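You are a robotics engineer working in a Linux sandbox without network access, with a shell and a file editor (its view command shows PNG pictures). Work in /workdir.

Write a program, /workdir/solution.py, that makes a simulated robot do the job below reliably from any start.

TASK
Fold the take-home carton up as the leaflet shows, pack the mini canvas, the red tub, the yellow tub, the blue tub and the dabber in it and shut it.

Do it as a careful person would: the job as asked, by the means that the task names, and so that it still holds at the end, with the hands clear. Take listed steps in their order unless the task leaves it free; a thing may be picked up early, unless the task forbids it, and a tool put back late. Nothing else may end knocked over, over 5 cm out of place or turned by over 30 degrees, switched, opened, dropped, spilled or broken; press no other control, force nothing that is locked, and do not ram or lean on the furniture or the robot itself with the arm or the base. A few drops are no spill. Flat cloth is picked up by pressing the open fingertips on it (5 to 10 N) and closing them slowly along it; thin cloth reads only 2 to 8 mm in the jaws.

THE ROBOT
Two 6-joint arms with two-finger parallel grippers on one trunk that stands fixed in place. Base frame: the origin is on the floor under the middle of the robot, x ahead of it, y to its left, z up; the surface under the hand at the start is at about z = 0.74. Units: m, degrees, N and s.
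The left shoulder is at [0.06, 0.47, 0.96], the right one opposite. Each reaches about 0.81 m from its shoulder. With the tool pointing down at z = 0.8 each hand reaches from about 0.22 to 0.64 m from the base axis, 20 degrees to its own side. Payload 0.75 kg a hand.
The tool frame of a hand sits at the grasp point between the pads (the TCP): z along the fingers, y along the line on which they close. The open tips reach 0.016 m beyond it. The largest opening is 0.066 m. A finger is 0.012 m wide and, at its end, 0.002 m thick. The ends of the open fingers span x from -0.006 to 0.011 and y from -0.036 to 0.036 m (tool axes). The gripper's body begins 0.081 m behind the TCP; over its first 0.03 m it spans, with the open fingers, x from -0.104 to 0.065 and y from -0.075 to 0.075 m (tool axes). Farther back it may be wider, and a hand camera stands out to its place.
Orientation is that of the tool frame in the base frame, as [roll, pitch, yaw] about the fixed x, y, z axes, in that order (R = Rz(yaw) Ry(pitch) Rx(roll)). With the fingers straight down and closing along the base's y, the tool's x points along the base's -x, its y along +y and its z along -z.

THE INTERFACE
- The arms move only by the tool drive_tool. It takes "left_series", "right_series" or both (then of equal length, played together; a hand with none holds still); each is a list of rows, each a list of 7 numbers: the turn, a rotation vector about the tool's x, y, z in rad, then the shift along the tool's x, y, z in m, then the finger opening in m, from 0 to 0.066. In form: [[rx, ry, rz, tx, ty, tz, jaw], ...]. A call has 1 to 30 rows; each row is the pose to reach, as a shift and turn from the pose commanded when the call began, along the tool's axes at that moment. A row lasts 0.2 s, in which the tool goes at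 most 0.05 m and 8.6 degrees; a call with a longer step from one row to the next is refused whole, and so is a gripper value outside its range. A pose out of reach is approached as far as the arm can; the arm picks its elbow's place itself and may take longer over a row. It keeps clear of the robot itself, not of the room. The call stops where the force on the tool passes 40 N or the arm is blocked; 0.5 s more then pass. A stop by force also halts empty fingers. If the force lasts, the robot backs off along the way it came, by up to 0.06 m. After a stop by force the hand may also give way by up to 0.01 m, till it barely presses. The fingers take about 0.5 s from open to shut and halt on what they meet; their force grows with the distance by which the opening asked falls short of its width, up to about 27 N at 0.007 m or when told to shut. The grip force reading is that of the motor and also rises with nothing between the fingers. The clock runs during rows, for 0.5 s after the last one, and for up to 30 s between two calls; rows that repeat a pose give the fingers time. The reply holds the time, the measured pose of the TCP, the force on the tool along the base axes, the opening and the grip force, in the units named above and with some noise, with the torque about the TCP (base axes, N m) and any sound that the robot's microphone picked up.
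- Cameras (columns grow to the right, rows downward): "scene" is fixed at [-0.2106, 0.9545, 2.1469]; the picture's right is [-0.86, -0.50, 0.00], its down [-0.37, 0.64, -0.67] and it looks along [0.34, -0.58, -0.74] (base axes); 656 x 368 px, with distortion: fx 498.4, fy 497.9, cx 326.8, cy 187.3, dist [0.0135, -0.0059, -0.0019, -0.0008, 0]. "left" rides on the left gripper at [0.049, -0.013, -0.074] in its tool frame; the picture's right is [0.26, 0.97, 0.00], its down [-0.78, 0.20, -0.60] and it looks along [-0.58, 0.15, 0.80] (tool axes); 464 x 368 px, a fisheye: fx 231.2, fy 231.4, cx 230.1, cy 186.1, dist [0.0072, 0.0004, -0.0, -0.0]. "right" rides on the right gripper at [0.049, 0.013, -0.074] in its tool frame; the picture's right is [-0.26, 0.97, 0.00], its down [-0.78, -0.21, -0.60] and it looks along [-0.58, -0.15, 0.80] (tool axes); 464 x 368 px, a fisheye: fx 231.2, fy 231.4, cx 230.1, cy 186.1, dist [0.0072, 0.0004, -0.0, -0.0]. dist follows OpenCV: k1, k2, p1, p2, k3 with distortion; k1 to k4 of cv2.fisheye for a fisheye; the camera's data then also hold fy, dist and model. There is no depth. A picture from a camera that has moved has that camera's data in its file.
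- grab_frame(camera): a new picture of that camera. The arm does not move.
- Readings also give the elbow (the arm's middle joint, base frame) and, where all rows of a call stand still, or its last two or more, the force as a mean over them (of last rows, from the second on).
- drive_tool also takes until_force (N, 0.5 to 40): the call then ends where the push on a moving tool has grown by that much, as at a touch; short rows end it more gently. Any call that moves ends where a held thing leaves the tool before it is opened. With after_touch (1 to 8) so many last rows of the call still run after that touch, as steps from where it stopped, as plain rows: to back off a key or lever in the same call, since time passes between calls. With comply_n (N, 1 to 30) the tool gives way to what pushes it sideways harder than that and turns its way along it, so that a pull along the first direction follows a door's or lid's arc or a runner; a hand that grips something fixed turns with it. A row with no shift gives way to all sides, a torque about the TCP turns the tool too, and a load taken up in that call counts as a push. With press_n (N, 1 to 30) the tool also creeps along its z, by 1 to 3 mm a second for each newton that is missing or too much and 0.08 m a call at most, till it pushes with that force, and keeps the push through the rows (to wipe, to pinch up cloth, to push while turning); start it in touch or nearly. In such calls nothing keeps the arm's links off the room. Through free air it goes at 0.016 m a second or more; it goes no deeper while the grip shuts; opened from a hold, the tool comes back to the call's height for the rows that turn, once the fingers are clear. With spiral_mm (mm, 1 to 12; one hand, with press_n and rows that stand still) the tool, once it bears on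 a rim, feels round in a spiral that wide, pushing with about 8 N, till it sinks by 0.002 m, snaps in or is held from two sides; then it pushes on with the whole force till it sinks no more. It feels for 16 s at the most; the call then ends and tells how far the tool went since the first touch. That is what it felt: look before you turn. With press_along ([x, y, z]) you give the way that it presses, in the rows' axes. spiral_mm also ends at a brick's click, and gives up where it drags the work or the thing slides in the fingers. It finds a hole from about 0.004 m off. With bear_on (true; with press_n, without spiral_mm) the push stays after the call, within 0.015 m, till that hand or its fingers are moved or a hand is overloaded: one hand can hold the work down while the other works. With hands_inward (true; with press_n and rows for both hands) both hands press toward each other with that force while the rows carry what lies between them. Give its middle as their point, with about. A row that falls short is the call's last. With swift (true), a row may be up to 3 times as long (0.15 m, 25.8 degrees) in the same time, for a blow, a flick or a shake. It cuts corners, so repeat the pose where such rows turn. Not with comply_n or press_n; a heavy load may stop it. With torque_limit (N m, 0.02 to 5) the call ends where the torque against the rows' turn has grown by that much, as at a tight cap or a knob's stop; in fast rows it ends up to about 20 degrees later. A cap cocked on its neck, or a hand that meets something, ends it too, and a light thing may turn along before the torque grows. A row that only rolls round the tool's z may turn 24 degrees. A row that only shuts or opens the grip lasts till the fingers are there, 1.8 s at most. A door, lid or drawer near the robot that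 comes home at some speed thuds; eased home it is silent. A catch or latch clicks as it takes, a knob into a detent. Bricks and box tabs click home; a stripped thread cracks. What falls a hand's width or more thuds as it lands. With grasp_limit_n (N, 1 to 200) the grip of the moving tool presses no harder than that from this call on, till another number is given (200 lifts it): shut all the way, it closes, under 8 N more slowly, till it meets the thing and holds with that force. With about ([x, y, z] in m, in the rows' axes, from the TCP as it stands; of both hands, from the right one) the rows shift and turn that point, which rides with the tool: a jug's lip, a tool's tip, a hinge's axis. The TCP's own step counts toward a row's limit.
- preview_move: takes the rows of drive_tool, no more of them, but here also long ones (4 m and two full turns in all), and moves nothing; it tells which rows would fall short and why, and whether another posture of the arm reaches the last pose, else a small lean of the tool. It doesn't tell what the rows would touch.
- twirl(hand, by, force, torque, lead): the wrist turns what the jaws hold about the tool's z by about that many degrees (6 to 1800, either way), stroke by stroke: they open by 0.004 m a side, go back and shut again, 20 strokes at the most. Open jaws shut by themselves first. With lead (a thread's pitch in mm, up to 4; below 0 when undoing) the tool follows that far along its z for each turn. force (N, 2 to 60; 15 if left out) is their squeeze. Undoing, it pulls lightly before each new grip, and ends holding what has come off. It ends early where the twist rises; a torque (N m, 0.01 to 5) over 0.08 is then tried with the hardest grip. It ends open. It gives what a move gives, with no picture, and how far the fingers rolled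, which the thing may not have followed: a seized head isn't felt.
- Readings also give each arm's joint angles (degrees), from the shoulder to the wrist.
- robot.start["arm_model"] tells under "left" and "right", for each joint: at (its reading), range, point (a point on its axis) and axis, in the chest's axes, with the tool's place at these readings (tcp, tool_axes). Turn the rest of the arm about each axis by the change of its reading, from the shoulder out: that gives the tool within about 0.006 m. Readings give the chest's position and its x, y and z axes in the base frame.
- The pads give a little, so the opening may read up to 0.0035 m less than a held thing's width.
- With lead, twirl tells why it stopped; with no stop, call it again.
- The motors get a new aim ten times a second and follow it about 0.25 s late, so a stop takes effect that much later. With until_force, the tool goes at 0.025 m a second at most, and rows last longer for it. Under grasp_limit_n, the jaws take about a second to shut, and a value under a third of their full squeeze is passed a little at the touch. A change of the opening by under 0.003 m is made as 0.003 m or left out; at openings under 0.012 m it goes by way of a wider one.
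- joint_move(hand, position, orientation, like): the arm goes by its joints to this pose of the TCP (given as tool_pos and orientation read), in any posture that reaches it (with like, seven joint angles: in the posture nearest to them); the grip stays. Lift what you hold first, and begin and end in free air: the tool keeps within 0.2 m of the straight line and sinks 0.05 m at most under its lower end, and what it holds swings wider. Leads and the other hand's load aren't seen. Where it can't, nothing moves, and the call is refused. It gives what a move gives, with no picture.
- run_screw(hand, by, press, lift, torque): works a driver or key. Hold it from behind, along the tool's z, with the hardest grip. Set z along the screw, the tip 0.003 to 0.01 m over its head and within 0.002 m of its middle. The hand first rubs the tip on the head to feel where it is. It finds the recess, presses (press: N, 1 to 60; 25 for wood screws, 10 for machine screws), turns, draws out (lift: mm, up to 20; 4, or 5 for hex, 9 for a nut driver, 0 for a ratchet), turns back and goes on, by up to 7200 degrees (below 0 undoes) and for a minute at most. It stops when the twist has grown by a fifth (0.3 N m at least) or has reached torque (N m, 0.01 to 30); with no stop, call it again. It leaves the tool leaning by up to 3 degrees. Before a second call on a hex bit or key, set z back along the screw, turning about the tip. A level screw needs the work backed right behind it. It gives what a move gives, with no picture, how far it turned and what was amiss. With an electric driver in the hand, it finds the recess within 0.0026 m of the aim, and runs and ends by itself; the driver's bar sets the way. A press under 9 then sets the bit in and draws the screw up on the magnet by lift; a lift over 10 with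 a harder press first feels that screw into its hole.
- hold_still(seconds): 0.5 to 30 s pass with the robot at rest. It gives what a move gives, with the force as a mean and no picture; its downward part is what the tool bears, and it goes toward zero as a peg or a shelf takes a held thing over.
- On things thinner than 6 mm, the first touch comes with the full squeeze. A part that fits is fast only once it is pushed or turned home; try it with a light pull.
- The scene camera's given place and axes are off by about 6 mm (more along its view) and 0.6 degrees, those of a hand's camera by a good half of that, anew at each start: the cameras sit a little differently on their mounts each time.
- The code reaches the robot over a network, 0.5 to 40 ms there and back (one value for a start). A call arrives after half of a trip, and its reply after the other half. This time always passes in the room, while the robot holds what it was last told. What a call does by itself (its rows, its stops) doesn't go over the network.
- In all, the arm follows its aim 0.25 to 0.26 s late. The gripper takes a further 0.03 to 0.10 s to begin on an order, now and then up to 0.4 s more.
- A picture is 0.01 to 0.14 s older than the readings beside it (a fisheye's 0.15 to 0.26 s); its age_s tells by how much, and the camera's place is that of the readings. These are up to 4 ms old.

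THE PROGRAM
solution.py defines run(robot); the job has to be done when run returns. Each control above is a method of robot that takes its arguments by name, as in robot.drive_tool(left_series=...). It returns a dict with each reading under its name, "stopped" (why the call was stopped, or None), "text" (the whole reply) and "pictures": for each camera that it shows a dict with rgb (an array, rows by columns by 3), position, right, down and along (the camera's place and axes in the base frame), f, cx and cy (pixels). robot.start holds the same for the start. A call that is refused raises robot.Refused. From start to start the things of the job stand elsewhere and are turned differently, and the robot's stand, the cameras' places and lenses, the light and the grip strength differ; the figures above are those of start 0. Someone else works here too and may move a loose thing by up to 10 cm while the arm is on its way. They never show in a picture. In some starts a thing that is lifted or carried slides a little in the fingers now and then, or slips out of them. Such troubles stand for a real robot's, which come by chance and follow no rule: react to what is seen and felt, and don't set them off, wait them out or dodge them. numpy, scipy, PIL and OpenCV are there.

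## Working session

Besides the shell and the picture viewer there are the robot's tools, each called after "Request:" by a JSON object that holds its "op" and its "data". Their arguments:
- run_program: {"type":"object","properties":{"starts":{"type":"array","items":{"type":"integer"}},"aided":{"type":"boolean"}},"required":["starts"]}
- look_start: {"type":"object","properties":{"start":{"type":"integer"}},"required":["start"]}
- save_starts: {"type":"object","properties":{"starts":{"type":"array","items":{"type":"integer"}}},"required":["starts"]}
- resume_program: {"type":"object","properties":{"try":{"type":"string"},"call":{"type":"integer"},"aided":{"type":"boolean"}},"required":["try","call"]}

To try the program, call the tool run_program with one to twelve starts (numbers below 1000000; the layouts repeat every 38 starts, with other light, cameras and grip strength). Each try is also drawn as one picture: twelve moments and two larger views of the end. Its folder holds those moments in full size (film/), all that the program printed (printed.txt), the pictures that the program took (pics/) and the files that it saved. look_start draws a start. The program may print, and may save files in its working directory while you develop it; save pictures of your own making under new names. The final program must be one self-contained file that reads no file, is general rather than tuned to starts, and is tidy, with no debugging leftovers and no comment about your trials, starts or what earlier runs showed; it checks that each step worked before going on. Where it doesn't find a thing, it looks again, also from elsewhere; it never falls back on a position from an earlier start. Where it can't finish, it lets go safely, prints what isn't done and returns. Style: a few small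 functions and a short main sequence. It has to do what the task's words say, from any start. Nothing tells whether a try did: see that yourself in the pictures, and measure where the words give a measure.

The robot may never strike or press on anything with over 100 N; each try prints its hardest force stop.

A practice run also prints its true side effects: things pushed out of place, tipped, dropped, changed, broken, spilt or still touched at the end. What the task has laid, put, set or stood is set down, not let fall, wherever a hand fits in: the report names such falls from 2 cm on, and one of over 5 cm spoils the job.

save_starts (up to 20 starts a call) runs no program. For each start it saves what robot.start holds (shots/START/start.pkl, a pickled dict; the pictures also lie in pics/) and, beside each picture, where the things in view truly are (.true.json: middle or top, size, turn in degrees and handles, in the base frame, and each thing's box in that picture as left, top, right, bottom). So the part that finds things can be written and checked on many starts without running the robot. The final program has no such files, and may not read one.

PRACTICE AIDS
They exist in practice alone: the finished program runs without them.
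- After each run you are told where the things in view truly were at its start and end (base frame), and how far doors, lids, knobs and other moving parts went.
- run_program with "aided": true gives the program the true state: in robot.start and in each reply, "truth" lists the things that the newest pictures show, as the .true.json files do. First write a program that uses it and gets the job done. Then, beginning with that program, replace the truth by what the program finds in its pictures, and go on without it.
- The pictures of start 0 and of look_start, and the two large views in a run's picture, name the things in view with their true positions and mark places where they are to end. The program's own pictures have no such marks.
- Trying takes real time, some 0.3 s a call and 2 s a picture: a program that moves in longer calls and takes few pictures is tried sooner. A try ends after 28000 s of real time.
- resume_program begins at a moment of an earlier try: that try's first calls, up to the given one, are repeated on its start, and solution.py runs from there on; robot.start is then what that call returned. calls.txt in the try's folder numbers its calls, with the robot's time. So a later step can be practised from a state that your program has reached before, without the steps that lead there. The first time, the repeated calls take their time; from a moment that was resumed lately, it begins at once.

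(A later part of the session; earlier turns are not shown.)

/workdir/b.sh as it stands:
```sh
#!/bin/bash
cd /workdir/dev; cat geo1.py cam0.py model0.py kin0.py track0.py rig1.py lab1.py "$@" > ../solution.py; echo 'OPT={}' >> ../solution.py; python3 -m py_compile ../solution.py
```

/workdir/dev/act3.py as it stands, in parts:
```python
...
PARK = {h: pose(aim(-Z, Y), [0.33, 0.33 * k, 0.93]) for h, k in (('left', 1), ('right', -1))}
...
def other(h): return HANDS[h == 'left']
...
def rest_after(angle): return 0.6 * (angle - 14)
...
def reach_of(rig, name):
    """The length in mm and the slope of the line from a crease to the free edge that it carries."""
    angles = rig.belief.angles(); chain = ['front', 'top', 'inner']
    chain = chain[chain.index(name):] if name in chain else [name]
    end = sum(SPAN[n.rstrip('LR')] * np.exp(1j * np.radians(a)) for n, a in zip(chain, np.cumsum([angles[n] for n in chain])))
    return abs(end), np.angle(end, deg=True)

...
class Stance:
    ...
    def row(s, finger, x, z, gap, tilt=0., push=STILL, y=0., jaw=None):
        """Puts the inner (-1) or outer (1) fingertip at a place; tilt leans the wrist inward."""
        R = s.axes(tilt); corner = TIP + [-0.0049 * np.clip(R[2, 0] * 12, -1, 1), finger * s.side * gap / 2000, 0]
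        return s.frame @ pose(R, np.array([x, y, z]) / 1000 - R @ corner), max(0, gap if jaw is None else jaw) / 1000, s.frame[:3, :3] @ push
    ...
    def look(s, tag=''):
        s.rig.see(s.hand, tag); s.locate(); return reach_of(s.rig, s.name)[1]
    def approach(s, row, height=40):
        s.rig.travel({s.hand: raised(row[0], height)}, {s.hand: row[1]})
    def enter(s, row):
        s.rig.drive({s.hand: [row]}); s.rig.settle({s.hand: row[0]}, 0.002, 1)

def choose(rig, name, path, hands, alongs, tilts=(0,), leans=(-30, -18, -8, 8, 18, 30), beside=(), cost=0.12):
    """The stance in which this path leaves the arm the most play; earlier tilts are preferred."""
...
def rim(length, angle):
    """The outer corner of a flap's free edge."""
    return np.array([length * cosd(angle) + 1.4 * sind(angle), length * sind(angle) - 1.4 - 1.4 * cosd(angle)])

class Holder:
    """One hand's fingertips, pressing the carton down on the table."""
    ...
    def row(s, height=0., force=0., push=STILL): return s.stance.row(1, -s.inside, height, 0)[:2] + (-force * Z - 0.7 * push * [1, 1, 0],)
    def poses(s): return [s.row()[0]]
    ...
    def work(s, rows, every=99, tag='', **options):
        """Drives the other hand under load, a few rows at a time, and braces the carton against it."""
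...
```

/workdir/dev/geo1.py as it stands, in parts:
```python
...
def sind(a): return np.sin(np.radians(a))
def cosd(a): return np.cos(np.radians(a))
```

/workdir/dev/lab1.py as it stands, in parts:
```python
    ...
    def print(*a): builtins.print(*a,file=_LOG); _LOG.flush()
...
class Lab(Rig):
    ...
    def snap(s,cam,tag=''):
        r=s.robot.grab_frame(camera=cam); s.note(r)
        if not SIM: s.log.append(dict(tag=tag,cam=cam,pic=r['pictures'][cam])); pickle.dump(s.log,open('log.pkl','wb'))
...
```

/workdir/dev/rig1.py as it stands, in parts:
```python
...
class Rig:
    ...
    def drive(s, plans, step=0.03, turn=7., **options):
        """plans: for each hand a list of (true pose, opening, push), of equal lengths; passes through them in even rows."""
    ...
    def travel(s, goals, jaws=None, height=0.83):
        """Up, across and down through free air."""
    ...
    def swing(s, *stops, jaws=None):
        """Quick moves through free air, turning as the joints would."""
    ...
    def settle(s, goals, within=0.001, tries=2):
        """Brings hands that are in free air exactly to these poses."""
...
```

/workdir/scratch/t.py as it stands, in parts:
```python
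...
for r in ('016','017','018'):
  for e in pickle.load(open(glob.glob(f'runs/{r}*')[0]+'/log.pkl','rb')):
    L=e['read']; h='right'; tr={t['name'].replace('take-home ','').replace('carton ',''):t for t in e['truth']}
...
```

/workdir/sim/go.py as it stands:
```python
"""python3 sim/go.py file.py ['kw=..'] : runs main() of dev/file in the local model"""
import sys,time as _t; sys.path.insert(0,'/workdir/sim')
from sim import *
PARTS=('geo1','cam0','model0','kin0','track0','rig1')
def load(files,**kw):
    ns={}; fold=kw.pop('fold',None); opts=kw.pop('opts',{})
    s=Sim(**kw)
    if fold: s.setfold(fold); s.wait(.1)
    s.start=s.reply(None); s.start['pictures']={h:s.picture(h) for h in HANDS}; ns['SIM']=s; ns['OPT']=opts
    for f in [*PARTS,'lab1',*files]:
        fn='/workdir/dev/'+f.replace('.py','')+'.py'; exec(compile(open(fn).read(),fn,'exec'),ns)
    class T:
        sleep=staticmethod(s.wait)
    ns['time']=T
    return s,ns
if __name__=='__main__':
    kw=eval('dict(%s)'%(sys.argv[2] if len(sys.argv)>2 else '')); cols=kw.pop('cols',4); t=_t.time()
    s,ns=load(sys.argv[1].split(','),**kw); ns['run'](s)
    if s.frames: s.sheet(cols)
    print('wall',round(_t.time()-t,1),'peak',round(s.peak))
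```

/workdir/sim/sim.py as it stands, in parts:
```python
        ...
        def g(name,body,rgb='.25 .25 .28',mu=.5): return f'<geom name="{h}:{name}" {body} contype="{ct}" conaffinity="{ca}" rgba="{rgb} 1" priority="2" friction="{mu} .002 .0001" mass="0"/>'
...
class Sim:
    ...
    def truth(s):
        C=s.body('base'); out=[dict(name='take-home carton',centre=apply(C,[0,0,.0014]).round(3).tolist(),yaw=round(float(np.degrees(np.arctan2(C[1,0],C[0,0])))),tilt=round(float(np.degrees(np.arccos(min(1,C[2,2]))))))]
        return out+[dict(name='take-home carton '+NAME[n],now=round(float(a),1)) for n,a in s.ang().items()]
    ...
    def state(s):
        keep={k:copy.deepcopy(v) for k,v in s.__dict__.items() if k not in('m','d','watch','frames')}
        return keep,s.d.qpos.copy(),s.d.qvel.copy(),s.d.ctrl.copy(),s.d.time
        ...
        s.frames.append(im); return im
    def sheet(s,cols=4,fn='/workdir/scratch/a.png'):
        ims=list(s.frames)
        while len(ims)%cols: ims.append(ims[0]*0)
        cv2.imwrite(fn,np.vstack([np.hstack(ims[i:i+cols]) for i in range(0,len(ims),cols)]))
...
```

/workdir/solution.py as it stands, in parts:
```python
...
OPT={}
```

Request:
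{"op": "run_program", "data": {"starts": [15,11,18,8,49], "aided": true}}

```text
start 15: the program ran to its end; ended at 86 s after 135 calls; force stops 0; side effects: th box is still touched; picture: runs/024_start15/film.png
truly, at the start (base frame, m): take-home carton middle [0.418, -0.075, 0.741], turned 2.0 degrees; mini canvas middle [0.511, -0.337, 0.754], turned -70.0 degrees; take-home carton inside top [0.418, -0.073, 0.743], turned 2.0 degrees; red tub middle [0.462, 0.522, 0.756], turned 165.0 degrees; yellow tub middle [0.444, 0.453, 0.756], turned -155.0 degrees; blue tub middle [0.426, 0.383, 0.756], turned -115.0 degrees; dabber middle [0.401, -0.372, 0.754], turned 20.0 degrees; take-home carton left side middle [0.303, -0.08, 0.741], turned to 0.0 degrees (shut 90.0, open 0.0); take-home carton left front ear middle [0.308, -0.202, 0.741], turned to -0.0 degrees (shut 90.0, open 0.0); take-home carton left back ear middle [0.298, 0.04, 0.741], turned to 0.0 degrees (shut 90.0, open 0.0); take-home carton front wall middle [0.423, -0.196, 0.741], turned to -0.0 degrees (shut 90.0, open 0.0); take-home carton back wall middle [0.413, 0.046, 0.741], turned to -0.0 degrees (shut 90.0, open 0.0); take-home carton wall top middle [0.424, -0.223, 0.741], turned to -0.0 degrees (shut 90.0, open 0.0); take-home carton inner wall middle [0.425, -0.25, 0.741], turned to 0.0 degrees (shut 90.0, open 0.0); take-home carton right side middle [0.534, -0.07, 0.741], turned to 0.0 degrees (shut 90.0, open 0.0); take-home carton lid flap middle [0.404, 0.272, 0.741], turned to 0.0 degrees (shut 90.0, open 0.0)
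truly, at the end (base frame, m): take-home carton middle [0.395, -0.074, 0.741], turned -20.0 degrees; mini canvas middle [0.511, -0.337, 0.754], turned -70.0 degrees; take-home carton inside top [0.395, -0.072, 0.743], turned -20.0 degrees; red tub middle [0.462, 0.522, 0.756], turned 165.0 degrees; dabber middle [0.401, -0.372, 0.754], turned 20.0 degrees; take-home carton back wall middle [0.435, 0.04, 0.742], turned to 0.0 degrees (shut 90.0, open 0.0); take-home carton right side middle [0.504, -0.112, 0.742], turned to 0.0 degrees (shut 90.0, open 0.0); take-home carton right front ear middle [0.462, -0.228, 0.742], turned to 0.0 degrees (shut 90.0, open 0.0); take-home carton right back ear middle [0.544, 0.001, 0.742], turned to 0.2 degrees (shut 90.0, open 0.0); take-home carton left back ear middle [0.326, 0.078, 0.742], turned to 0.0 degrees (shut 90.0, open 0.0); take-home carton left side middle [0.286, -0.035, 0.742], turned to 0.0 degrees (shut 90.0, open 0.0); take-home carton front wall middle [0.354, -0.187, 0.742], turned to 0.0 degrees (shut 90.0, open 0.0); take-home carton wall top middle [0.345, -0.213, 0.742], turned to 0.0 degrees (shut 90.0, open 0.0); take-home carton lid middle [0.474, 0.149, 0.742], turned to -0.0 degrees (shut 90.0, open 0.0); take-home carton inner wall middle [0.336, -0.238, 0.742], turned to -0.0 degrees (shut 90.0, open 0.0); canvas board middle [0.455, -0.358, 0.749], turned -70.0 degrees
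truly, parts that move: take-home carton left side turns from 90 (shut) to 0 (open) degrees: 0 at the start, 0 to 0 on the way, 0 at the end; take-home carton left front ear turns from 90 (shut) to 0 (open) degrees: -0 at the start, -0 to -0 on the way, 0 at the end; take-home carton left back ear turns from 90 (shut) to 0 (open) degrees: 0 at the start, 0 to 0 on the way, 0 at the end; take-home carton front wall turns from 90 (shut) to 0 (open) degrees: -0 at the start, -0 to 0.1 on the way, 0 at the end; take-home carton back wall turns from 90 (shut) to 0 (open) degrees: -0 at the start, -0 to -0 on the way, 0 at the end; take-home carton wall top turns from 90 (shut) to 0 (open) degrees: -0 at the start, -0 to -0 on the way, 0 at the end; take-home carton inner wall turns from 90 (shut) to 0 (open) degrees: 0 at the start, 0 to 0 on the way, -0 at the end; take-home carton right side turns from 90 (shut) to 0 (open) degrees: 0 at the start, 0 to 4.4 on the way, 0 at the end

start 11: the program ran to its end; ended at 89 s after 132 calls; force stops 0; side effects: th box is still touched; picture: runs/024_start11/film.png
truly, at the start (base frame, m): take-home carton middle [0.391, -0.121, 0.741], turned 0.0 degrees; mini canvas middle [0.353, -0.409, 0.754], turned 57.0 degrees; take-home carton inside top [0.391, -0.119, 0.743], turned 0.0 degrees; red tub middle [0.39, 0.338, 0.756], turned -98.0 degrees; yellow tub middle [0.461, 0.328, 0.756], turned -58.0 degrees; blue tub middle [0.533, 0.318, 0.756], turned -18.0 degrees; dabber middle [0.446, -0.477, 0.754], turned 147.0 degrees; take-home carton left lid wing middle [0.284, 0.118, 0.741], turned to 0.0 degrees (shut 90.0, open 0.0); take-home carton lid middle [0.39, 0.115, 0.741], turned to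 0.0 degrees (shut 90.0, open 0.0); take-home carton lid flap middle [0.389, 0.226, 0.741], turned to 0.0 degrees (shut 90.0, open 0.0); take-home carton left back ear middle [0.275, -0.001, 0.741], turned to 0.0 degrees (shut 90.0, open 0.0); take-home carton back wall middle [0.39, 0.0, 0.741], turned to -0.0 degrees (shut 90.0, open 0.0); take-home carton right lid wing middle [0.495, 0.119, 0.741], turned to 0.0 degrees (shut 90.0, open 0.0); take-home carton left side middle [0.276, -0.122, 0.741], turned to 0.0 degrees (shut 90.0, open 0.0); take-home carton left front ear middle [0.277, -0.244, 0.741], turned to -0.0 degrees (shut 90.0, open 0.0); take-home carton front wall middle [0.392, -0.242, 0.741], turned to -0.0 degrees (shut 90.0, open 0.0)
truly, at the end (base frame, m): take-home carton middle [0.363, -0.119, 0.741], turned -23.0 degrees; mini canvas middle [0.353, -0.409, 0.754], turned 57.0 degrees; take-home carton inside top [0.364, -0.118, 0.743], turned -23.0 degrees; red tub middle [0.39, 0.338, 0.756], turned -98.0 degrees; yellow tub middle [0.461, 0.328, 0.756], turned -58.0 degrees; blue tub middle [0.533, 0.318, 0.756], turned -18.0 degrees; dabber middle [0.446, -0.477, 0.754], turned 147.0 degrees; take-home carton back wall middle [0.409, -0.008, 0.741], turned to 0.0 degrees (shut 90.0, open 0.0); take-home carton right side middle [0.47, -0.164, 0.742], turned to 0.1 degrees (shut 90.0, open 0.0); take-home carton right front ear middle [0.423, -0.277, 0.742], turned to 0.1 degrees (shut 90.0, open 0.0); take-home carton right back ear middle [0.516, -0.053, 0.742], turned to 0.1 degrees (shut 90.0, open 0.0); take-home carton left back ear middle [0.303, 0.036, 0.742], turned to 0.1 degrees (shut 90.0, open 0.0); take-home carton left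 side middle [0.256, -0.075, 0.742], turned to 0.1 degrees (shut 90.0, open 0.0); take-home carton front wall middle [0.317, -0.231, 0.742], turned to 0.1 degrees (shut 90.0, open 0.0); take-home carton wall top middle [0.306, -0.256, 0.742], turned to 0.0 degrees (shut 90.0, open 0.0); take-home carton lid middle [0.454, 0.099, 0.741], turned to -0.0 degrees (shut 90.0, open 0.0)
truly, parts that move: take-home carton left lid wing turns from 90 (shut) to 0 (open) degrees: 0 at the start, 0 to 0 on the way, 0 at the end; take-home carton lid turns from 90 (shut) to 0 (open) degrees: 0 at the start, 0 to 0 on the way, -0 at the end; take-home carton lid flap turns from 90 (shut) to 0 (open) degrees: 0 at the start, 0 to 0 on the way, 0 at the end; take-home carton left back ear turns from 90 (shut) to 0 (open) degrees: 0 at the start, 0 to 0.1 on the way, 0.1 at the end; take-home carton back wall turns from 90 (shut) to 0 (open) degrees: -0 at the start, -0 to -0 on the way, 0 at the end; take-home carton right lid wing turns from 90 (shut) to 0 (open) degrees: 0 at the start, 0 to 0 on the way, 0 at the end; take-home carton left side turns from 90 (shut) to 0 (open) degrees: 0 at the start, 0 to 0.1 on the way, 0.1 at the end; take-home carton left front ear turns from 90 (shut) to 0 (open) degrees: -0 at the start, -0 to -0 on the way, -0 at the end

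start 18: the program ran to its end; ended at 91 s after 134 calls; force stops 0; side effects: th box is still touched; picture: runs/024_start18/film.png
truly, at the start (base frame, m): take-home carton middle [0.378, -0.072, 0.741], turned 6.0 degrees; mini canvas middle [0.502, -0.435, 0.754], turned -124.0 degrees; take-home carton inside top [0.378, -0.07, 0.743], turned 6.0 degrees; red tub middle [0.416, 0.445, 0.756], turned -112.0 degrees; yellow tub middle [0.483, 0.418, 0.756], turned -72.0 degrees; blue tub middle [0.549, 0.391, 0.756], turned -32.0 degrees; dabber middle [0.41, -0.366, 0.754], turned -34.0 degrees; take-home carton left side middle [0.263, -0.084, 0.741], turned to -0.0 degrees (shut 90.0, open 0.0); take-home carton lid middle [0.354, 0.163, 0.741], turned to -0.0 degrees (shut 90.0, open 0.0); take-home carton left lid wing middle [0.248, 0.155, 0.741], turned to 0.0 degrees (shut 90.0, open 0.0); take-home carton back wall middle [0.366, 0.048, 0.741], turned to -0.0 degrees (shut 90.0, open 0.0); take-home carton left back ear middle [0.251, 0.036, 0.741], turned to 0.0 degrees (shut 90.0, open 0.0); take-home carton lid flap middle [0.342, 0.274, 0.741], turned to 0.0 degrees (shut 90.0, open 0.0); take-home carton left front ear middle [0.276, -0.206, 0.741], turned to -0.0 degrees (shut 90.0, open 0.0); take-home carton right lid wing middle [0.458, 0.178, 0.741], turned to 0.0 degrees (shut 90.0, open 0.0); take-home carton front wall middle [0.391, -0.192, 0.741], turned to -0.0 degrees (shut 90.0, open 0.0)
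truly, at the end (base frame, m): take-home carton middle [0.35, -0.061, 0.741], turned -20.0 degrees; mini canvas middle [0.502, -0.435, 0.754], turned -124.0 degrees; take-home carton inside top [0.351, -0.06, 0.743], turned -20.0 degrees; red tub middle [0.416, 0.445, 0.756], turned -112.0 degrees; yellow tub middle [0.483, 0.418, 0.756], turned -72.0 degrees; blue tub middle [0.549, 0.391, 0.756], turned -32.0 degrees; dabber middle [0.41, -0.366, 0.754], turned -34.0 degrees; take-home carton right front ear middle [0.418, -0.215, 0.742], turned to 0.1 degrees (shut 90.0, open 0.0); take-home carton back wall middle [0.391, 0.052, 0.741], turned to 0.0 degrees (shut 90.0, open 0.0); take-home carton right side middle [0.459, -0.1, 0.742], turned to 0.5 degrees (shut 90.0, open 0.0); take-home carton right back ear middle [0.499, 0.013, 0.742], turned to 0.2 degrees (shut 90.0, open 0.0); take-home carton front wall middle [0.309, -0.175, 0.742], turned to 0.1 degrees (shut 90.0, open 0.0); take-home carton left side middle [0.241, -0.022, 0.742], turned to 0.1 degrees (shut 90.0, open 0.0); take-home carton left back ear middle [0.282, 0.091, 0.742], turned to 0.1 degrees (shut 90.0, open 0.0); take-home carton wall top middle [0.3, -0.201, 0.742], turned to -0.0 degrees (shut 90.0, open 0.0); take-home carton inner wall middle [0.291, -0.226, 0.742], turned to -0.0 degrees (shut 90.0, open 0.0)
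truly, parts that move: take-home carton left side turns from 90 (shut) to 0 (open) degrees: -0 at the start, -0 to 0.1 on the way, 0.1 at the end; take-home carton lid turns from 90 (shut) to 0 (open) degrees: -0 at the start, -0 to -0 on the way, -0 at the end; take-home carton left lid wing turns from 90 (shut) to 0 (open) degrees: 0 at the start, 0 to 0 on the way, -0 at the end; take-home carton back wall turns from 90 (shut) to 0 (open) degrees: -0 at the start, -0 to -0 on the way, 0 at the end; take-home carton left back ear turns from 90 (shut) to 0 (open) degrees: 0 at the start, 0 to 0.1 on the way, 0.1 at the end; take-home carton lid flap turns from 90 (shut) to 0 (open) degrees: 0 at the start, 0 to 0 on the way, 0 at the end; take-home carton left front ear turns from 90 (shut) to 0 (open) degrees: -0 at the start, -0 to -0 on the way, -0 at the end; take-home carton right lid wing turns from 90 (shut) to 0 (open) degrees: 0 at the start, 0 to 0 on the way, 0 at the end

start 8: the program ran to its end; ended at 95 s after 136 calls; force stops 0; side effects: th box is still touched; picture: runs/024_start8/film.png
truly, at the start (base frame, m): take-home carton middle [0.376, -0.053, 0.741], turned -5.0 degrees; mini canvas middle [0.491, -0.358, 0.754], turned 94.0 degrees; take-home carton inside top [0.376, -0.051, 0.743], turned -5.0 degrees; red tub middle [0.341, 0.435, 0.756], turned -110.0 degrees; yellow tub middle [0.408, 0.411, 0.756], turned -70.0 degrees; blue tub middle [0.476, 0.386, 0.756], turned -30.0 degrees; dabber middle [0.606, -0.355, 0.754], turned -176.0 degrees; take-home carton front wall middle [0.366, -0.173, 0.741], turned to -0.0 degrees (shut 90.0, open 0.0); take-home carton wall top middle [0.364, -0.201, 0.741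], turned to -0.0 degrees (shut 90.0, open 0.0); take-home carton left front ear middle [0.251, -0.165, 0.741], turned to -0.0 degrees (shut 90.0, open 0.0); take-home carton inner wall middle [0.362, -0.227, 0.741], turned to 0.0 degrees (shut 90.0, open 0.0); take-home carton left side middle [0.261, -0.043, 0.741], turned to -0.0 degrees (shut 90.0, open 0.0); take-home carton right front ear middle [0.481, -0.185, 0.741], turned to -0.0 degrees (shut 90.0, open 0.0); take-home carton right side middle [0.492, -0.063, 0.741], turned to 0.0 degrees (shut 90.0, open 0.0); take-home carton left lid wing middle [0.291, 0.194, 0.741], turned to 0.0 degrees (shut 90.0, open 0.0); take-home carton lid middle [0.396, 0.182, 0.741], turned to 0.0 degrees (shut 90.0, open 0.0)
truly, at the end (base frame, m): take-home carton middle [0.35, -0.045, 0.741], turned -32.0 degrees; mini canvas middle [0.491, -0.358, 0.754], turned 94.0 degrees; take-home carton inside top [0.351, -0.043, 0.743], turned -32.0 degrees; red tub middle [0.341, 0.435, 0.756], turned -110.0 degrees; blue tub middle [0.476, 0.386, 0.756], turned -30.0 degrees; dabber middle [0.606, -0.355, 0.754], turned -176.0 degrees; take-home carton right side middle [0.448, -0.106, 0.741], turned to 0.0 degrees (shut 90.0, open 0.0); take-home carton back wall middle [0.413, 0.058, 0.741], turned to 0.0 degrees (shut 90.0, open 0.0); take-home carton right front ear middle [0.384, -0.21, 0.742], turned to 0.4 degrees (shut 90.0, open 0.0); take-home carton right back ear middle [0.511, -0.003, 0.742], turned to 0.4 degrees (shut 90.0, open 0.0); take-home carton left back ear middle [0.315, 0.118, 0.742], turned to 0.1 degrees (shut 90.0, open 0.0); take-home carton left side middle [0.251, 0.016, 0.742], turned to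 0.0 degrees (shut 90.0, open 0.0); take-home carton front wall middle [0.286, -0.148, 0.742], turned to 0.0 degrees (shut 90.0, open 0.0); take-home carton wall top middle [0.272, -0.171, 0.742], turned to 0.0 degrees (shut 90.0, open 0.0); take-home carton lid middle [0.474, 0.156, 0.741], turned to -0.0 degrees (shut 90.0, open 0.0); take-home carton inner wall middle [0.258, -0.194, 0.742], turned to -0.0 degrees (shut 90.0, open 0.0)
truly, parts that move: take-home carton front wall turns from 90 (shut) to 0 (open) degrees: -0 at the start, -0 to 0.2 on the way, 0 at the end; take-home carton wall top turns from 90 (shut) to 0 (open) degrees: -0 at the start, -0 to -0 on the way, 0 at the end; take-home carton left front ear turns from 90 (shut) to 0 (open) degrees: -0 at the start, -0 to -0 on the way, -0 at the end; take-home carton inner wall turns from 90 (shut) to 0 (open) degrees: 0 at the start, 0 to 0 on the way, -0 at the end; take-home carton left side turns from 90 (shut) to 0 (open) degrees: -0 at the start, -0 to -0 on the way, 0 at the end; take-home carton right front ear turns from 90 (shut) to 0 (open) degrees: -0 at the start, -0 to 0.5 on the way, 0.4 at the end; take-home carton right side turns from 90 (shut) to 0 (open) degrees: 0 at the start, 0 to 7.1 on the way, 0 at the end; take-home carton left lid wing turns from 90 (shut) to 0 (open) degrees: 0 at the start, 0 to 0 on the way, 0 at the end

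start 49: the program ran to its end; ended at 87 s after 133 calls; force stops 0; side effects: th box is still touched; picture: runs/024_start49/film.png
truly, at the start (base frame, m): take-home carton middle [0.391, -0.121, 0.741], turned 0.0 degrees; mini canvas middle [0.353, -0.409, 0.754], turned 57.0 degrees; take-home carton inside top [0.391, -0.119, 0.743], turned 0.0 degrees; red tub middle [0.39, 0.338, 0.756], turned -98.0 degrees; yellow tub middle [0.461, 0.328, 0.756], turned -58.0 degrees; blue tub middle [0.533, 0.318, 0.756], turned -18.0 degrees; dabber middle [0.446, -0.477, 0.754], turned 147.0 degrees; take-home carton left lid wing middle [0.284, 0.118, 0.741], turned to 0.0 degrees (shut 90.0, open 0.0); take-home carton lid middle [0.39, 0.115, 0.741], turned to 0.0 degrees (shut 90.0, open 0.0); take-home carton lid flap middle [0.389, 0.226, 0.741], turned to 0.0 degrees (shut 90.0, open 0.0); take-home carton left back ear middle [0.275, -0.001, 0.741], turned to 0.0 degrees (shut 90.0, open 0.0); take-home carton back wall middle [0.39, 0.0, 0.741], turned to -0.0 degrees (shut 90.0, open 0.0); take-home carton left side middle [0.276, -0.122, 0.741], turned to 0.0 degrees (shut 90.0, open 0.0); take-home carton right lid wing middle [0.495, 0.119, 0.741], turned to 0.0 degrees (shut 90.0, open 0.0); take-home carton left front ear middle [0.277, -0.244, 0.741], turned to -0.0 degrees (shut 90.0, open 0.0); take-home carton front wall middle [0.392, -0.242, 0.741], turned to -0.0 degrees (shut 90.0, open 0.0)
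truly, at the end (base frame, m): take-home carton middle [0.375, -0.126, 0.741], turned -14.0 degrees; mini canvas middle [0.353, -0.409, 0.754], turned 57.0 degrees; take-home carton inside top [0.376, -0.124, 0.743], turned -14.0 degrees; red tub middle [0.39, 0.338, 0.756], turned -98.0 degrees; yellow tub middle [0.461, 0.328, 0.756], turned -58.0 degrees; blue tub middle [0.533, 0.318, 0.756], turned -18.0 degrees; dabber middle [0.446, -0.477, 0.754], turned 147.0 degrees; take-home carton back wall middle [0.405, -0.009, 0.741], turned to 0.0 degrees (shut 90.0, open 0.0); take-home carton right side middle [0.487, -0.154, 0.742], turned to 0.4 degrees (shut 90.0, open 0.0); take-home carton right front ear middle [0.457, -0.273, 0.742], turned to 0.0 degrees (shut 90.0, open 0.0); take-home carton right back ear middle [0.517, -0.038, 0.742], turned to 0.1 degrees (shut 90.0, open 0.0); take-home carton left back ear middle [0.293, 0.019, 0.742], turned to 0.1 degrees (shut 90.0, open 0.0); take-home carton left side middle [0.263, -0.098, 0.742], turned to 0.1 degrees (shut 90.0, open 0.0); take-home carton front wall middle [0.346, -0.243, 0.742], turned to 0.0 degrees (shut 90.0, open 0.0); take-home carton wall top middle [0.339, -0.27, 0.742], turned to 0.0 degrees (shut 90.0, open 0.0); take-home carton lid middle [0.433, 0.103, 0.741], turned to -0.0 degrees (shut 90.0, open 0.0)
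truly, parts that move: take-home carton left lid wing turns from 90 (shut) to 0 (open) degrees: 0 at the start, 0 to 0 on the way, 0 at the end; take-home carton lid turns from 90 (shut) to 0 (open) degrees: 0 at the start, 0 to 0 on the way, -0 at the end; take-home carton lid flap turns from 90 (shut) to 0 (open) degrees: 0 at the start, 0 to 0 on the way, 0 at the end; take-home carton left back ear turns from 90 (shut) to 0 (open) degrees: 0 at the start, 0 to 0.1 on the way, 0.1 at the end; take-home carton back wall turns from 90 (shut) to 0 (open) degrees: -0 at the start, -0 to -0 on the way, 0 at the end; take-home carton left side turns from 90 (shut) to 0 (open) degrees: 0 at the start, 0 to 0.1 on the way, 0.1 at the end; take-home carton right lid wing turns from 90 (shut) to 0 (open) degrees: 0 at the start, 0 to 0 on the way, 0 at the end; take-home carton left front ear turns from 90 (shut) to 0 (open) degrees: -0 at the start, -0 to -0 on the way, -0 at the end
```

```bash
cd /workdir; for s in 15 8; do echo == $s; grep -v "^ see" runs/024_start$s/log.txt | cut -c1-170 | head -32; done
```

```text
== 15
 stance sideL left along 55 lean 30 tilt 0 side 1 score 12.6
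 stance sideR right along -70 lean 30 tilt -10 side 1 score 4.6
  scoop sideR 6 200
#12 touch t=12.0 | r [112 -63  6] e[0 -0 1] F[22 4 -2] gap 58.1/5 | hold 26 | | [0.423, -0.082, 0.741] 2.0 0
#14 up t=13.1 | r [112 -63 10] e[-4 -4 -6] F[17 2 -7] gap 57.8/4 | hold 24 | sideR=3 | [0.42, -0.082, 0.741] 0.0 0
#16 up t=14.3 | r [89 -41 24] e[-21 17 -6] F[12 6 -6] gap 55.9/0 | hold 22 | sideR=0 | [0.42, -0.083, 0.741] 0.0 0
#18 up t=15.5 | r [97 -58 43] e[-3 0 -0] F[12 6 -5] gap 55.9/0 | hold 22 | | [0.42, -0.083, 0.741] 0.0 0
#20 back t=16.4 | r [119 -57 20] e[-3 1 -3] F[-12 -5  4] gap 55.9/0 | hold 18 | | [0.421, -0.083, 0.741] 0.0 0
  scoop sideR 3 3
#28 touch t=21.7 | r [114 -64  6] e[-0 -0 0] F[15 4 -4] gap 54.0/2 | hold 18 | | [0.42, -0.083, 0.741] -1.0 0
#30 up t=22.9 | r [114 -64 12] e[-3 -3 -4] F[15 6 -6] gap 54.0/2 | hold 17 | sideR=2 | [0.417, -0.084, 0.741] -2.0 0
#32 up t=24.0 | r [102 -54 27] e[-10  7 -3] F[11 5 -5] gap 37.0/0 | hold 18 | | [0.417, -0.084, 0.741] -2.0 0
#34 up t=25.1 | r [100 -56 44] e[-3 5 0] F[11 6 -4] gap 19.2/0 | hold 18 | | [0.417, -0.084, 0.741] -2.0 0
#36 back t=26.1 | r [122 -60 21] e[-3 0 -2] F[-11 -5  2] gap 56.2/0 | hold 19 | | [0.417, -0.084, 0.741] -2.0 0
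  scoop sideR 10 200
#44 touch t=30.9 | r [111 -63  7] e[-5 -1 1] F[17 1 -1] gap 58.1/5 | hold 17 | sideR=0 | [0.415, -0.083, 0.741] -4.0 0
#46 up t=32.1 | r [111 -64  9] e[-12 -4 -7] F[17 1 -6] gap 57.5/3 | hold 16 | | [0.41, -0.079, 0.741] -7.0 0
#48 up t=33.2 | r [83 -38 23] e[-33 23 -7] F[9 6 -5] gap 56.2/0 | hold 17 | | [0.412, -0.078, 0.741] -7.0 0
#50 up t=34.4 | r [99 -61 42] e[-7 1 -1] F[11 6 -5] gap 56.2/0 | hold 16 | | [0.413, -0.078, 0.741] -7.0 0
#52 back t=35.5 | r [128 -62 19] e[-2 -1 -4] F[-9 -6 2] gap 56.2/0 | hold 16 | | [0.412, -0.077, 0.741] -7.0 0
  scoop sideR 5 5
#60 touch t=40.4 | r [113 -65  7] e[-2 -0 1] F[14 5 -4] gap 53.7/4 | hold 19 | | [0.41, -0.076, 0.741] -8.0 0
#62 up t=41.5 | r [114 -63 10] e[-5 -3 -5] F[15 4 -8] gap 53.5/4 | hold 20 | sideR=4 | [0.407, -0.076, 0.741] -10.0 0
#64 up t=42.8 | r [93 -48 28] e[-20 12 -1] F[10 6 -5] gap 40.2/0 | hold 19 | sideR=0 | [0.407, -0.076, 0.741] -10.0 0
#66 up t=44.0 | r [101 -58 42] e[-3 1 -1] F[9 5 -4] gap 22.4/0 | hold 19 | | [0.407, -0.077, 0.741] -10.0 0
#68 back t=45.0 | r [124 -59 21] e[-2 -1 -1] F[-8 -6 2] gap 56.4/0 | hold 18 | | [0.407, -0.077, 0.741] -10.0 0
 stance sideR right along -70 lean 8 tilt -10 side 1 score 11.8
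  scoop sideR 6 200
#78 touch t=51.8 | r [111 -61  4] e[-4 -0 0] F[15 7 -3] gap 57.5/3 | hold 18 | | [0.405, -0.077, 0.741] -12.0 0
#80 up t=52.9 | r [90 -45  8] e[-28 13 -6] F[9 9 -4] gap 56.4/0 | hold 17 | | [0.402, -0.077, 0.741] -13.0 0
#82 up t=54.1 | r [111 -62 26] e[-4 -3 -2] F[9 9 -4] gap 56.4/0 | hold 18 | | [0.402, -0.077, 0.741] -13.0 0
#84 up t=55.2 | r [101 -58 41] e[-3 1 -0] F[10 9 -4] gap 56.4/0 | hold 17 | | [0.402, -0.077, 0.741] -13.0 0
== 8
 stance sideL left along 55 lean 30 tilt 0 side 1 score 12.7
 stance sideR right along -70 lean 8 tilt -10 side 1 score 11.1
  scoop sideR 6 200
#13 touch t=13.3 | r [111 -63  5] e[-1 1 1] F[17 6 -4] gap 57.0/3 | hold 30 | | [0.377, -0.055, 0.741] -5.0 0
#15 up t=14.5 | r [111 -63  8] e[-5 -4 -6] F[15 4 -6] gap 57.5/5 | hold 29 | sideR=3 | [0.374, -0.056, 0.741] -7.0 0
#17 up t=15.7 | r [89 -49 26] e[-21 11 -2] F[10 9 -4] gap 56.0/0 | hold 27 | sideR=1 | [0.375, -0.056, 0.741] -7.0 0
#19 up t=16.9 | r [95 -57 41] e[-5 3 -0] F[10 9 -5] gap 56.0/0 | hold 27 | | [0.375, -0.056, 0.741] -7.0 0
#21 back t=17.9 | r [123 -62 22] e[0 -3 -0] F[-10 -9  2] gap 56.0/0 | hold 21 | | [0.375, -0.056, 0.741] -7.0 0
  scoop sideR 3 3
#29 touch t=23.6 | r [113 -65  4] e[0 -1 0] F[13 5 -4] gap 52.5/3 | hold 22 | | [0.375, -0.056, 0.741] -8.0 0
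#31 up t=24.8 | r [113 -65 10] e[-1 -3 -4] F[13 6 -8] gap 52.5/3 | hold 22 | sideR=6 | [0.373, -0.057, 0.741] -8.0 0
#33 up t=27.9 | r [95 -56 27] e[-15  5 -0] F[5 5 -4] gap 14.7/0 | hold 21 | sideR=0 | [0.373, -0.057, 0.741] -9.0 0
#35 up t=29.1 | r [99 -58 40] e[-1 3 -1] F[8 7 -4] gap 0.0/0 | hold 22 | | [0.373, -0.057, 0.741] -9.0 0
#37 back t=30.1 | r [120 -62 20] e[-3 -3 -1] F[-9 -8 2] gap 56.5/0 | hold 24 | | [0.373, -0.057, 0.741] -9.0 0
  scoop sideR 10 200
#45 touch t=35.4 | r [112 -51  5] e[-12  3  1] F[14 6 1] gap 57.5/4 | hold 20 | | [0.367, -0.055, 0.741] -15.0 0
#47 up t=36.6 | r [103 -47  9] e[-26  2 -5] F[12 3 0] gap 56.5/2 | hold 19 | | [0.365, -0.053, 0.741] -18.0 0
#49 up t=37.8 | r [100 -45 21] e[-23  4 -6] F[8 9 -5] gap 56.5/0 | hold 18 | | [0.366, -0.053, 0.741] -18.0 0
#51 up t=39.0 | r [107 -49 40] e[-5 2 -2] F[6 9 -4] gap 56.5/0 | hold 18 | | [0.367, -0.053, 0.741] -18.0 0
#53 back t=40.0 | r [137 -52 18] e[1 -4 -4] F[-7 -8 2] gap 56.5/0 | hold 16 | | [0.366, -0.052, 0.741] -18.0 0
  scoop sideR 5 5
#61 touch t=45.9 | r [113 -63  5] e[-2 1 1] F[11 3 -1] gap 54.2/3 | hold 20 | | [0.365, -0.051, 0.741] -19.0 0
#63 up t=47.2 | r [113 -64  9] e[-5 -3 -5] F[12 6 -7] gap 54.2/4 | hold 20 | sideR=5 | [0.362, -0.051, 0.741] -20.0 0
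#65 up t=48.5 | r [94 -55 26] e[-20  5 -2] F[6 10 -4] gap 41.0/0 | hold 19 | sideR=0 | [0.362, -0.051, 0.741] -21.0 0
#67 up t=49.7 | r [99 -56 42] e[-5 3 0] F[6 8 -5] gap 23.2/0 | hold 20 | | [0.362, -0.051, 0.741] -21.0 0
#69 back t=50.7 | r [123 -57 20] e[-3 1 -2] F[-5 -8 2] gap 56.0/0 | hold 18 | | [0.362, -0.051, 0.741] -21.0 0
 stance sideR right along -50 lean 18 tilt -20 side 1 score 12.7
  scoop sideR 6 200
#79 touch t=57.5 | r [99 -42  8] e[-13  3  4] F[6 1 2] gap 56.5/1 | hold 20 | | [0.362, -0.051, 0.741] -21.0 0
#81 up t=58.8 | r [81 -42  9] e[-30  4 -6] F[5 6 -5] gap 56.0/0 | hold 21 | | [0.362, -0.051, 0.741] -21.0 0
#83 up t=60.0 | r [101 -45 26] e[-6 -0 -2] F[4 7 -5] gap 56.0/0 | hold 21 | | [0.362, -0.051, 0.741] -21.0 0
#85 up t=61.2 | r [94 -45 42] e[-2 -0 0] F[5 6 -4] gap 56.0/0 | hold 21 | | [0.362, -0.051, 0.741] -21.0 0
```

```bash
cd /workdir; cat > scratch/zoom.py <<'E'
import sys,cv2,numpy as np,pickle,glob
# zoom.py run x0 y0 w h scale cols idx...
run=sorted(glob.glob(f'/workdir/runs/{sys.argv[1]}*'))[-1]; x,y,w,h,sc,cols=map(int,sys.argv[2:8])
L=pickle.load(open(run+'/log.pkl','rb')); ims=[]
for i in map(int,sys.argv[8:]):
    e=L[i]; im=e['pic']['rgb'][:,:,::-1]
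    if e['cam']!='scene': im=cv2.rotate(im,cv2.ROTATE_180)
    im=cv2.resize(im[y:y+h,x:x+w],None,fx=sc,fy=sc,interpolation=cv2.INTER_CUBIC); cv2.putText(im,f"{i} {e['tag']}",(4,14),0,0.5,(0,255,255),1); ims.append(im)
while len(ims)%cols: ims.append(ims[0]*0)
cv2.imwrite('/workdir/scratch/a.png',np.vstack([np.hstack(ims[i:i+cols]) for i in range(0,len(ims),cols)]))
E
python3 scratch/zoom.py 024_start8 130 150 220 120 3 2 2 3 4 5 9 10 11 12
```

```text
(no output)
```

View /workdir/scratch/a.png

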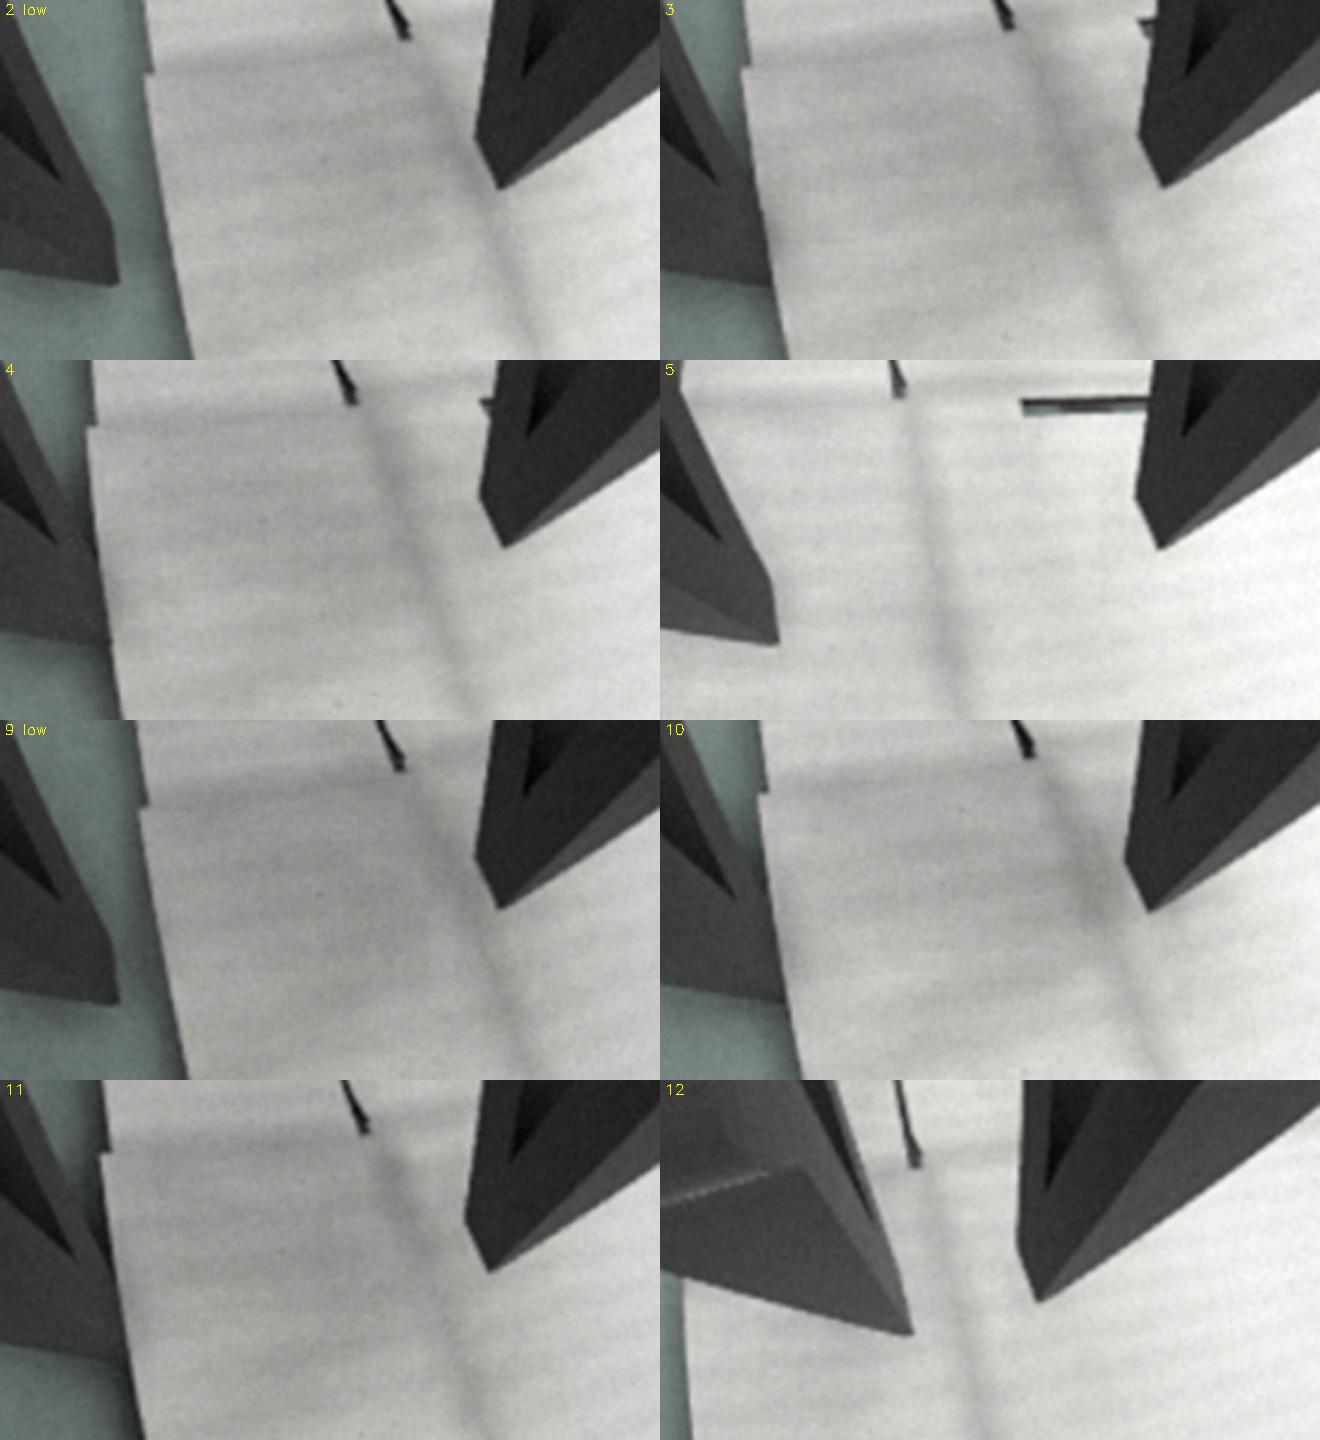

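```bash
cd /workdir; cat > dev/g2.py <<'E'
def pry_path(st, length, start, top, inside, press=10., n=3):
    level = -2.7 if start < 6 else -1.; edge = rim(length, start) + [inside, 0]
    overlap = edge[1] * cosd(level) - edge[0] * sind(level)
    def at(angle, push, spare, lift=0.):
        edge = rim(length, angle) + [inside, 0]; gap = np.sqrt(edge @ edge - overlap ** 2)
        tilt = np.degrees(np.arctan2(edge[1], edge[0]) - np.arctan2(overlap, gap)); gap -= 0.092 * overlap
        return st.row(-1, -inside, lift, min(66, gap + max(spare, 0)), tilt, -push * Z, jaw=min(66, gap + spare))
    rest = max(start, rest_after(top) - 4)
    return ([at(start, 0, 7, 5)], [at(start, 0, 7, 2), at(start, press, 7), at(start, press, 7)], [at(start, press, -12)] * 2,
            [at(start + (top - start) * t, press * .8, -12) for t in np.linspace(0, 1, n + 1)[1:]],
            [at((top + rest) / 2, press * .5, -2), at(rest, 3, 2), at(rest, 0, 6, 5), at(rest, 0, 12, 7)])
PRY=[(2,6,10),(3,10,12),(2,10,12),(3,5,8)]
SCOOP=[(1,3,3,40),(2,3,10,45),(1,5,10,40),(2,5,3,45)]
def try_pry(g,name,hands,alongs,inside=7):
    length, angle = reach_of(g, name)
    st = choose(g, name, lambda s: sum(pry_path(s, length, 0, 42, inside),[]), hands, alongs, leans=(-14, 0, 14), cost=.4)
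    st.approach(pry_path(st, length, angle, 42, inside)[0][0]); angle = st.look('high')
    for _ in range(3):
        n,S,N=PRY[g.variant%4]; g.variant+=1
        g.drive({st.hand: pry_path(st, length, angle, 42, inside)[0]}); angle = st.look('low')
        first,press,squeeze,roll,back = pry_path(st, length, angle, angle + 42, inside,N,n); h=st.hand
        g.settle({h: first[0][0]}, 0.0015, 1)
        g.drive({h:press}); g.drive({h:squeeze},grasp_limit_n=S); g.state('squeezed',h)
        g.drive({h:roll},swift=True,step=.1,turn=25); g.snap(h); g.state('rolled',h); top=g.truth[name]['now']
        g.drive({h:back},grasp_limit_n=200); g.snap(h); angle = st.look('pried'); print('RESULT pry',name,n,S,N,'top',top,'rest',g.truth[name]['now'])
        if angle>5: break
def try_scoop(g,name,hd,alongs):
    length, angle = reach_of(g, name)
    st = choose(g, name, lambda s: sum(scoop_path(s, length, 0),[]), [other(hd.hand)], alongs, (-10,), leans=(-30,-14,0,14,30), beside=hd.poses(),cost=.3); h=st.hand
    st.approach(scoop_path(st, length, angle)[0][0]); angle=st.look('high')
    for _ in range(3):
        n,F,N,top=SCOOP[g.variant%4]; g.variant+=1
        st.enter(scoop_path(st, length, angle)[0][0]); angle = st.look('low')
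        first,touch,up,back=scoop_path(st,length,angle,F,top,down=N,n=n); st.enter(first[0])
        hd.work(touch,tag='touch'); hd.work(up,tag='up',swift=True,step=.1,turn=25); top=g.truth[name]['now']
        hd.work(back,tag='back'); angle=st.look('scooped'); print('RESULT scoop',name,n,F,N,'top',top,'rest',g.truth[name]['now'])
        if angle>5: break
def scoop_path(st, length, start, push=8., top=50, gap=56, tilt=-6, down=3, n=2):
    floor = rim(length, start)[1] + 2.8
    def at(angle, inward=0., down=0., back=0., lift=0., jaw=None):
        x, z = rim(length, angle)
        return st.row(1, x + back - floor * .25, z - floor + lift, gap, tilt - st.tilt, np.array([-inward, 0, -down]), jaw=jaw)
    return ([at(start, back=5, lift=5)], [at(start, 0, 2, 4), at(start, push, 2), at(start, push, down), at(start, push, down)],
            [at(start + (top - start) * t, push) for t in np.linspace(0, 1, n+1)[1:]], [at(top * .7, 2), at(rest_after(top), back=10)])
def main(g):
    OPT['log']=1; g.variant=k=int(g.robot.start['pictures']['left']['f']*1000)%8; g.swing(PARK); print('k',k)
    if k//4:
        try_pry(g,'sideR',['right'],[-60,-30]); try_pry(g,'top',['right'],[0],5); g.travel({'right':PARK['right']})
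        hd=Holder(g,'right','wingL',80,[165])
        try_scoop(g,'wingR',hd,[250,280]); try_scoop(g,'flap',hd,[-30,0,30])
    else:
        try_pry(g,'wingR',['left'],[220,250,285]); try_pry(g,'flap',['left'],[-40,0]); g.travel({'left':PARK['left']})
        hd=Holder(g,'left','sideL',91,[40])
        try_scoop(g,'sideR',hd,[-40,-65]); try_scoop(g,'top',hd,[0])
E
python3 sim/go.py act3,g2 "C=(.40,-.07,0),off=1,edge=.24,cols=8" 2>&1 | grep -v "^ see\|^      " | cut -c1-170 | uniq; ./b.sh act3.py g2.py; python3 - <<'E'
import pickle
for s in range(20):
    print(s,int(pickle.load(open(f'/workdir/shots/{s}/start.pkl','rb'))['pictures']['left']['f']*1000)%8,end='; ')
E
```

```text
k 0
 stance wingR left along 250 lean 0 tilt 0 side 1 score 14.1
#7 squeezed t=6.7 | l [104 249  2] e[0 -1 1] F[6 -3 4] gap 46.9/6 | | [0.4, -0.07, 0.741] 0 0
#9 rolled t=7.6 | l [94 248 13] e[-5 -2 -2] F[4 -4 1] gap 33.1/0 | wingR=13 | [0.4, -0.07, 0.741] 0 0
RESULT pry wingR 2 6 10 top 12.7 rest 12.2
 stance flap left along 0 lean 0 tilt 0 side 1 score 14.2
#19 squeezed t=15.9 | l [-1 345  1] e[-1 0 0] F[-5 5 21] gap 43.4/10 | | [0.399, -0.071, 0.741] 0 0
#21 rolled t=17.0 | l [-1 342 13] e[-1 -0 -2] F[-3 2 14] gap 31.0/0 | flap=5 | [0.399, -0.074, 0.741] 0 0
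RESULT pry flap 3 10 12 top 4.7 rest 3.8
#28 squeezed t=22.1 | l [-2 343  2] e[-2 -0 0] F[-5 4 21] gap 45.1/10 | | [0.399, -0.074, 0.741] 0 0
#30 rolled t=23.0 | l [-2 345 14] e[-1 0 0] F[-4 3 15] gap 35.4/10 | flap=38 | [0.4, -0.08, 0.741] 0 0
RESULT pry flap 2 10 12 top 37.5 rest 13.9
 stance sideL left along 40 lean 30 tilt 0 side -1 score 12.6
 stance sideR right along -65 lean 14 tilt -10 side 1 score 9.9
#45 touch t=35.8 | r [112 -62  4] e[-0 -1 0] F[9 2 -3] gap 56.4/2 | hold 28 | flap=14 | [0.4, -0.08, 0.741] 0 0
#47 up t=36.7 | r [99 -62 39] e[0 -1 0] F[10 3 -6] gap 56.5/2 | hold 28 | sideR=44 | [0.4, -0.08, 0.742] 0 0
#49 back t=37.6 | r [120 -61 19] e[0 -1 -0] F[-4 -2 4] gap 56.0/0 | hold 28 | sideR=18 | [0.4, -0.08, 0.741] 0 0
RESULT scoop sideR 2 5 3 top 44.3 rest 17.8
 stance top right along 0 lean 0 tilt -10 side -1 score 14.1
#57 touch t=43.4 | r [-1 -168  3] e[-1 -0 1] F[-5 -7 12] gap 56.5/2 | hold 26 | | [0.4, -0.081, 0.741] 0 0
#59 up t=44.1 | r [-1 -159  35] e[-1 -3 -0] F[0 -3 -7] gap 56.5/2 | hold 26 | front=6 top=14 inner=14 | [0.4, -0.081, 0.742] 0 0
#61 back t=45.0 | r [-1 -177  15] e[-1 -1 -1] F[0 -0 6] gap 56.0/0 | hold 26 | front=-0 top=1 inner=0 | [0.4, -0.081, 0.741] 0 0
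RESULT scoop top 1 3 3 top 14.1 rest 0.4
#69 touch t=49.5 | r [ 1 -170  3] e[1 -2 1] F[-5 -8 19] gap 56.5/2 | hold 25 | | [0.4, -0.081, 0.741] 0 0
#71 up t=50.4 | r [-2 -157  38] e[-2 -2 -0] F[-0 -3 -6] gap 56.5/2 | hold 25 | front=4 top=19 inner=18 | [0.4, -0.081, 0.741] 0 0
#73 back t=51.3 | r [-1 -177  17] e[-1 -1 -1] F[0 -0 6] gap 56.0/0 | hold 25 | front=0 top=4 inner=3 | [0.4, -0.081, 0.741] 0 0
RESULT scoop top 2 3 10 top 19.2 rest 3.5
== mark 74 end
wall 25.9 peak 29
0 0; 1 0; 2 0; 3 0; 4 0; 5 0; 6 0; 7 0; 8 0; 9 0; 10 0; 11 0; 12 0; 13 0; 14 0; 15 0; 16 0; 17 0; 18 0; 19 0; 
```

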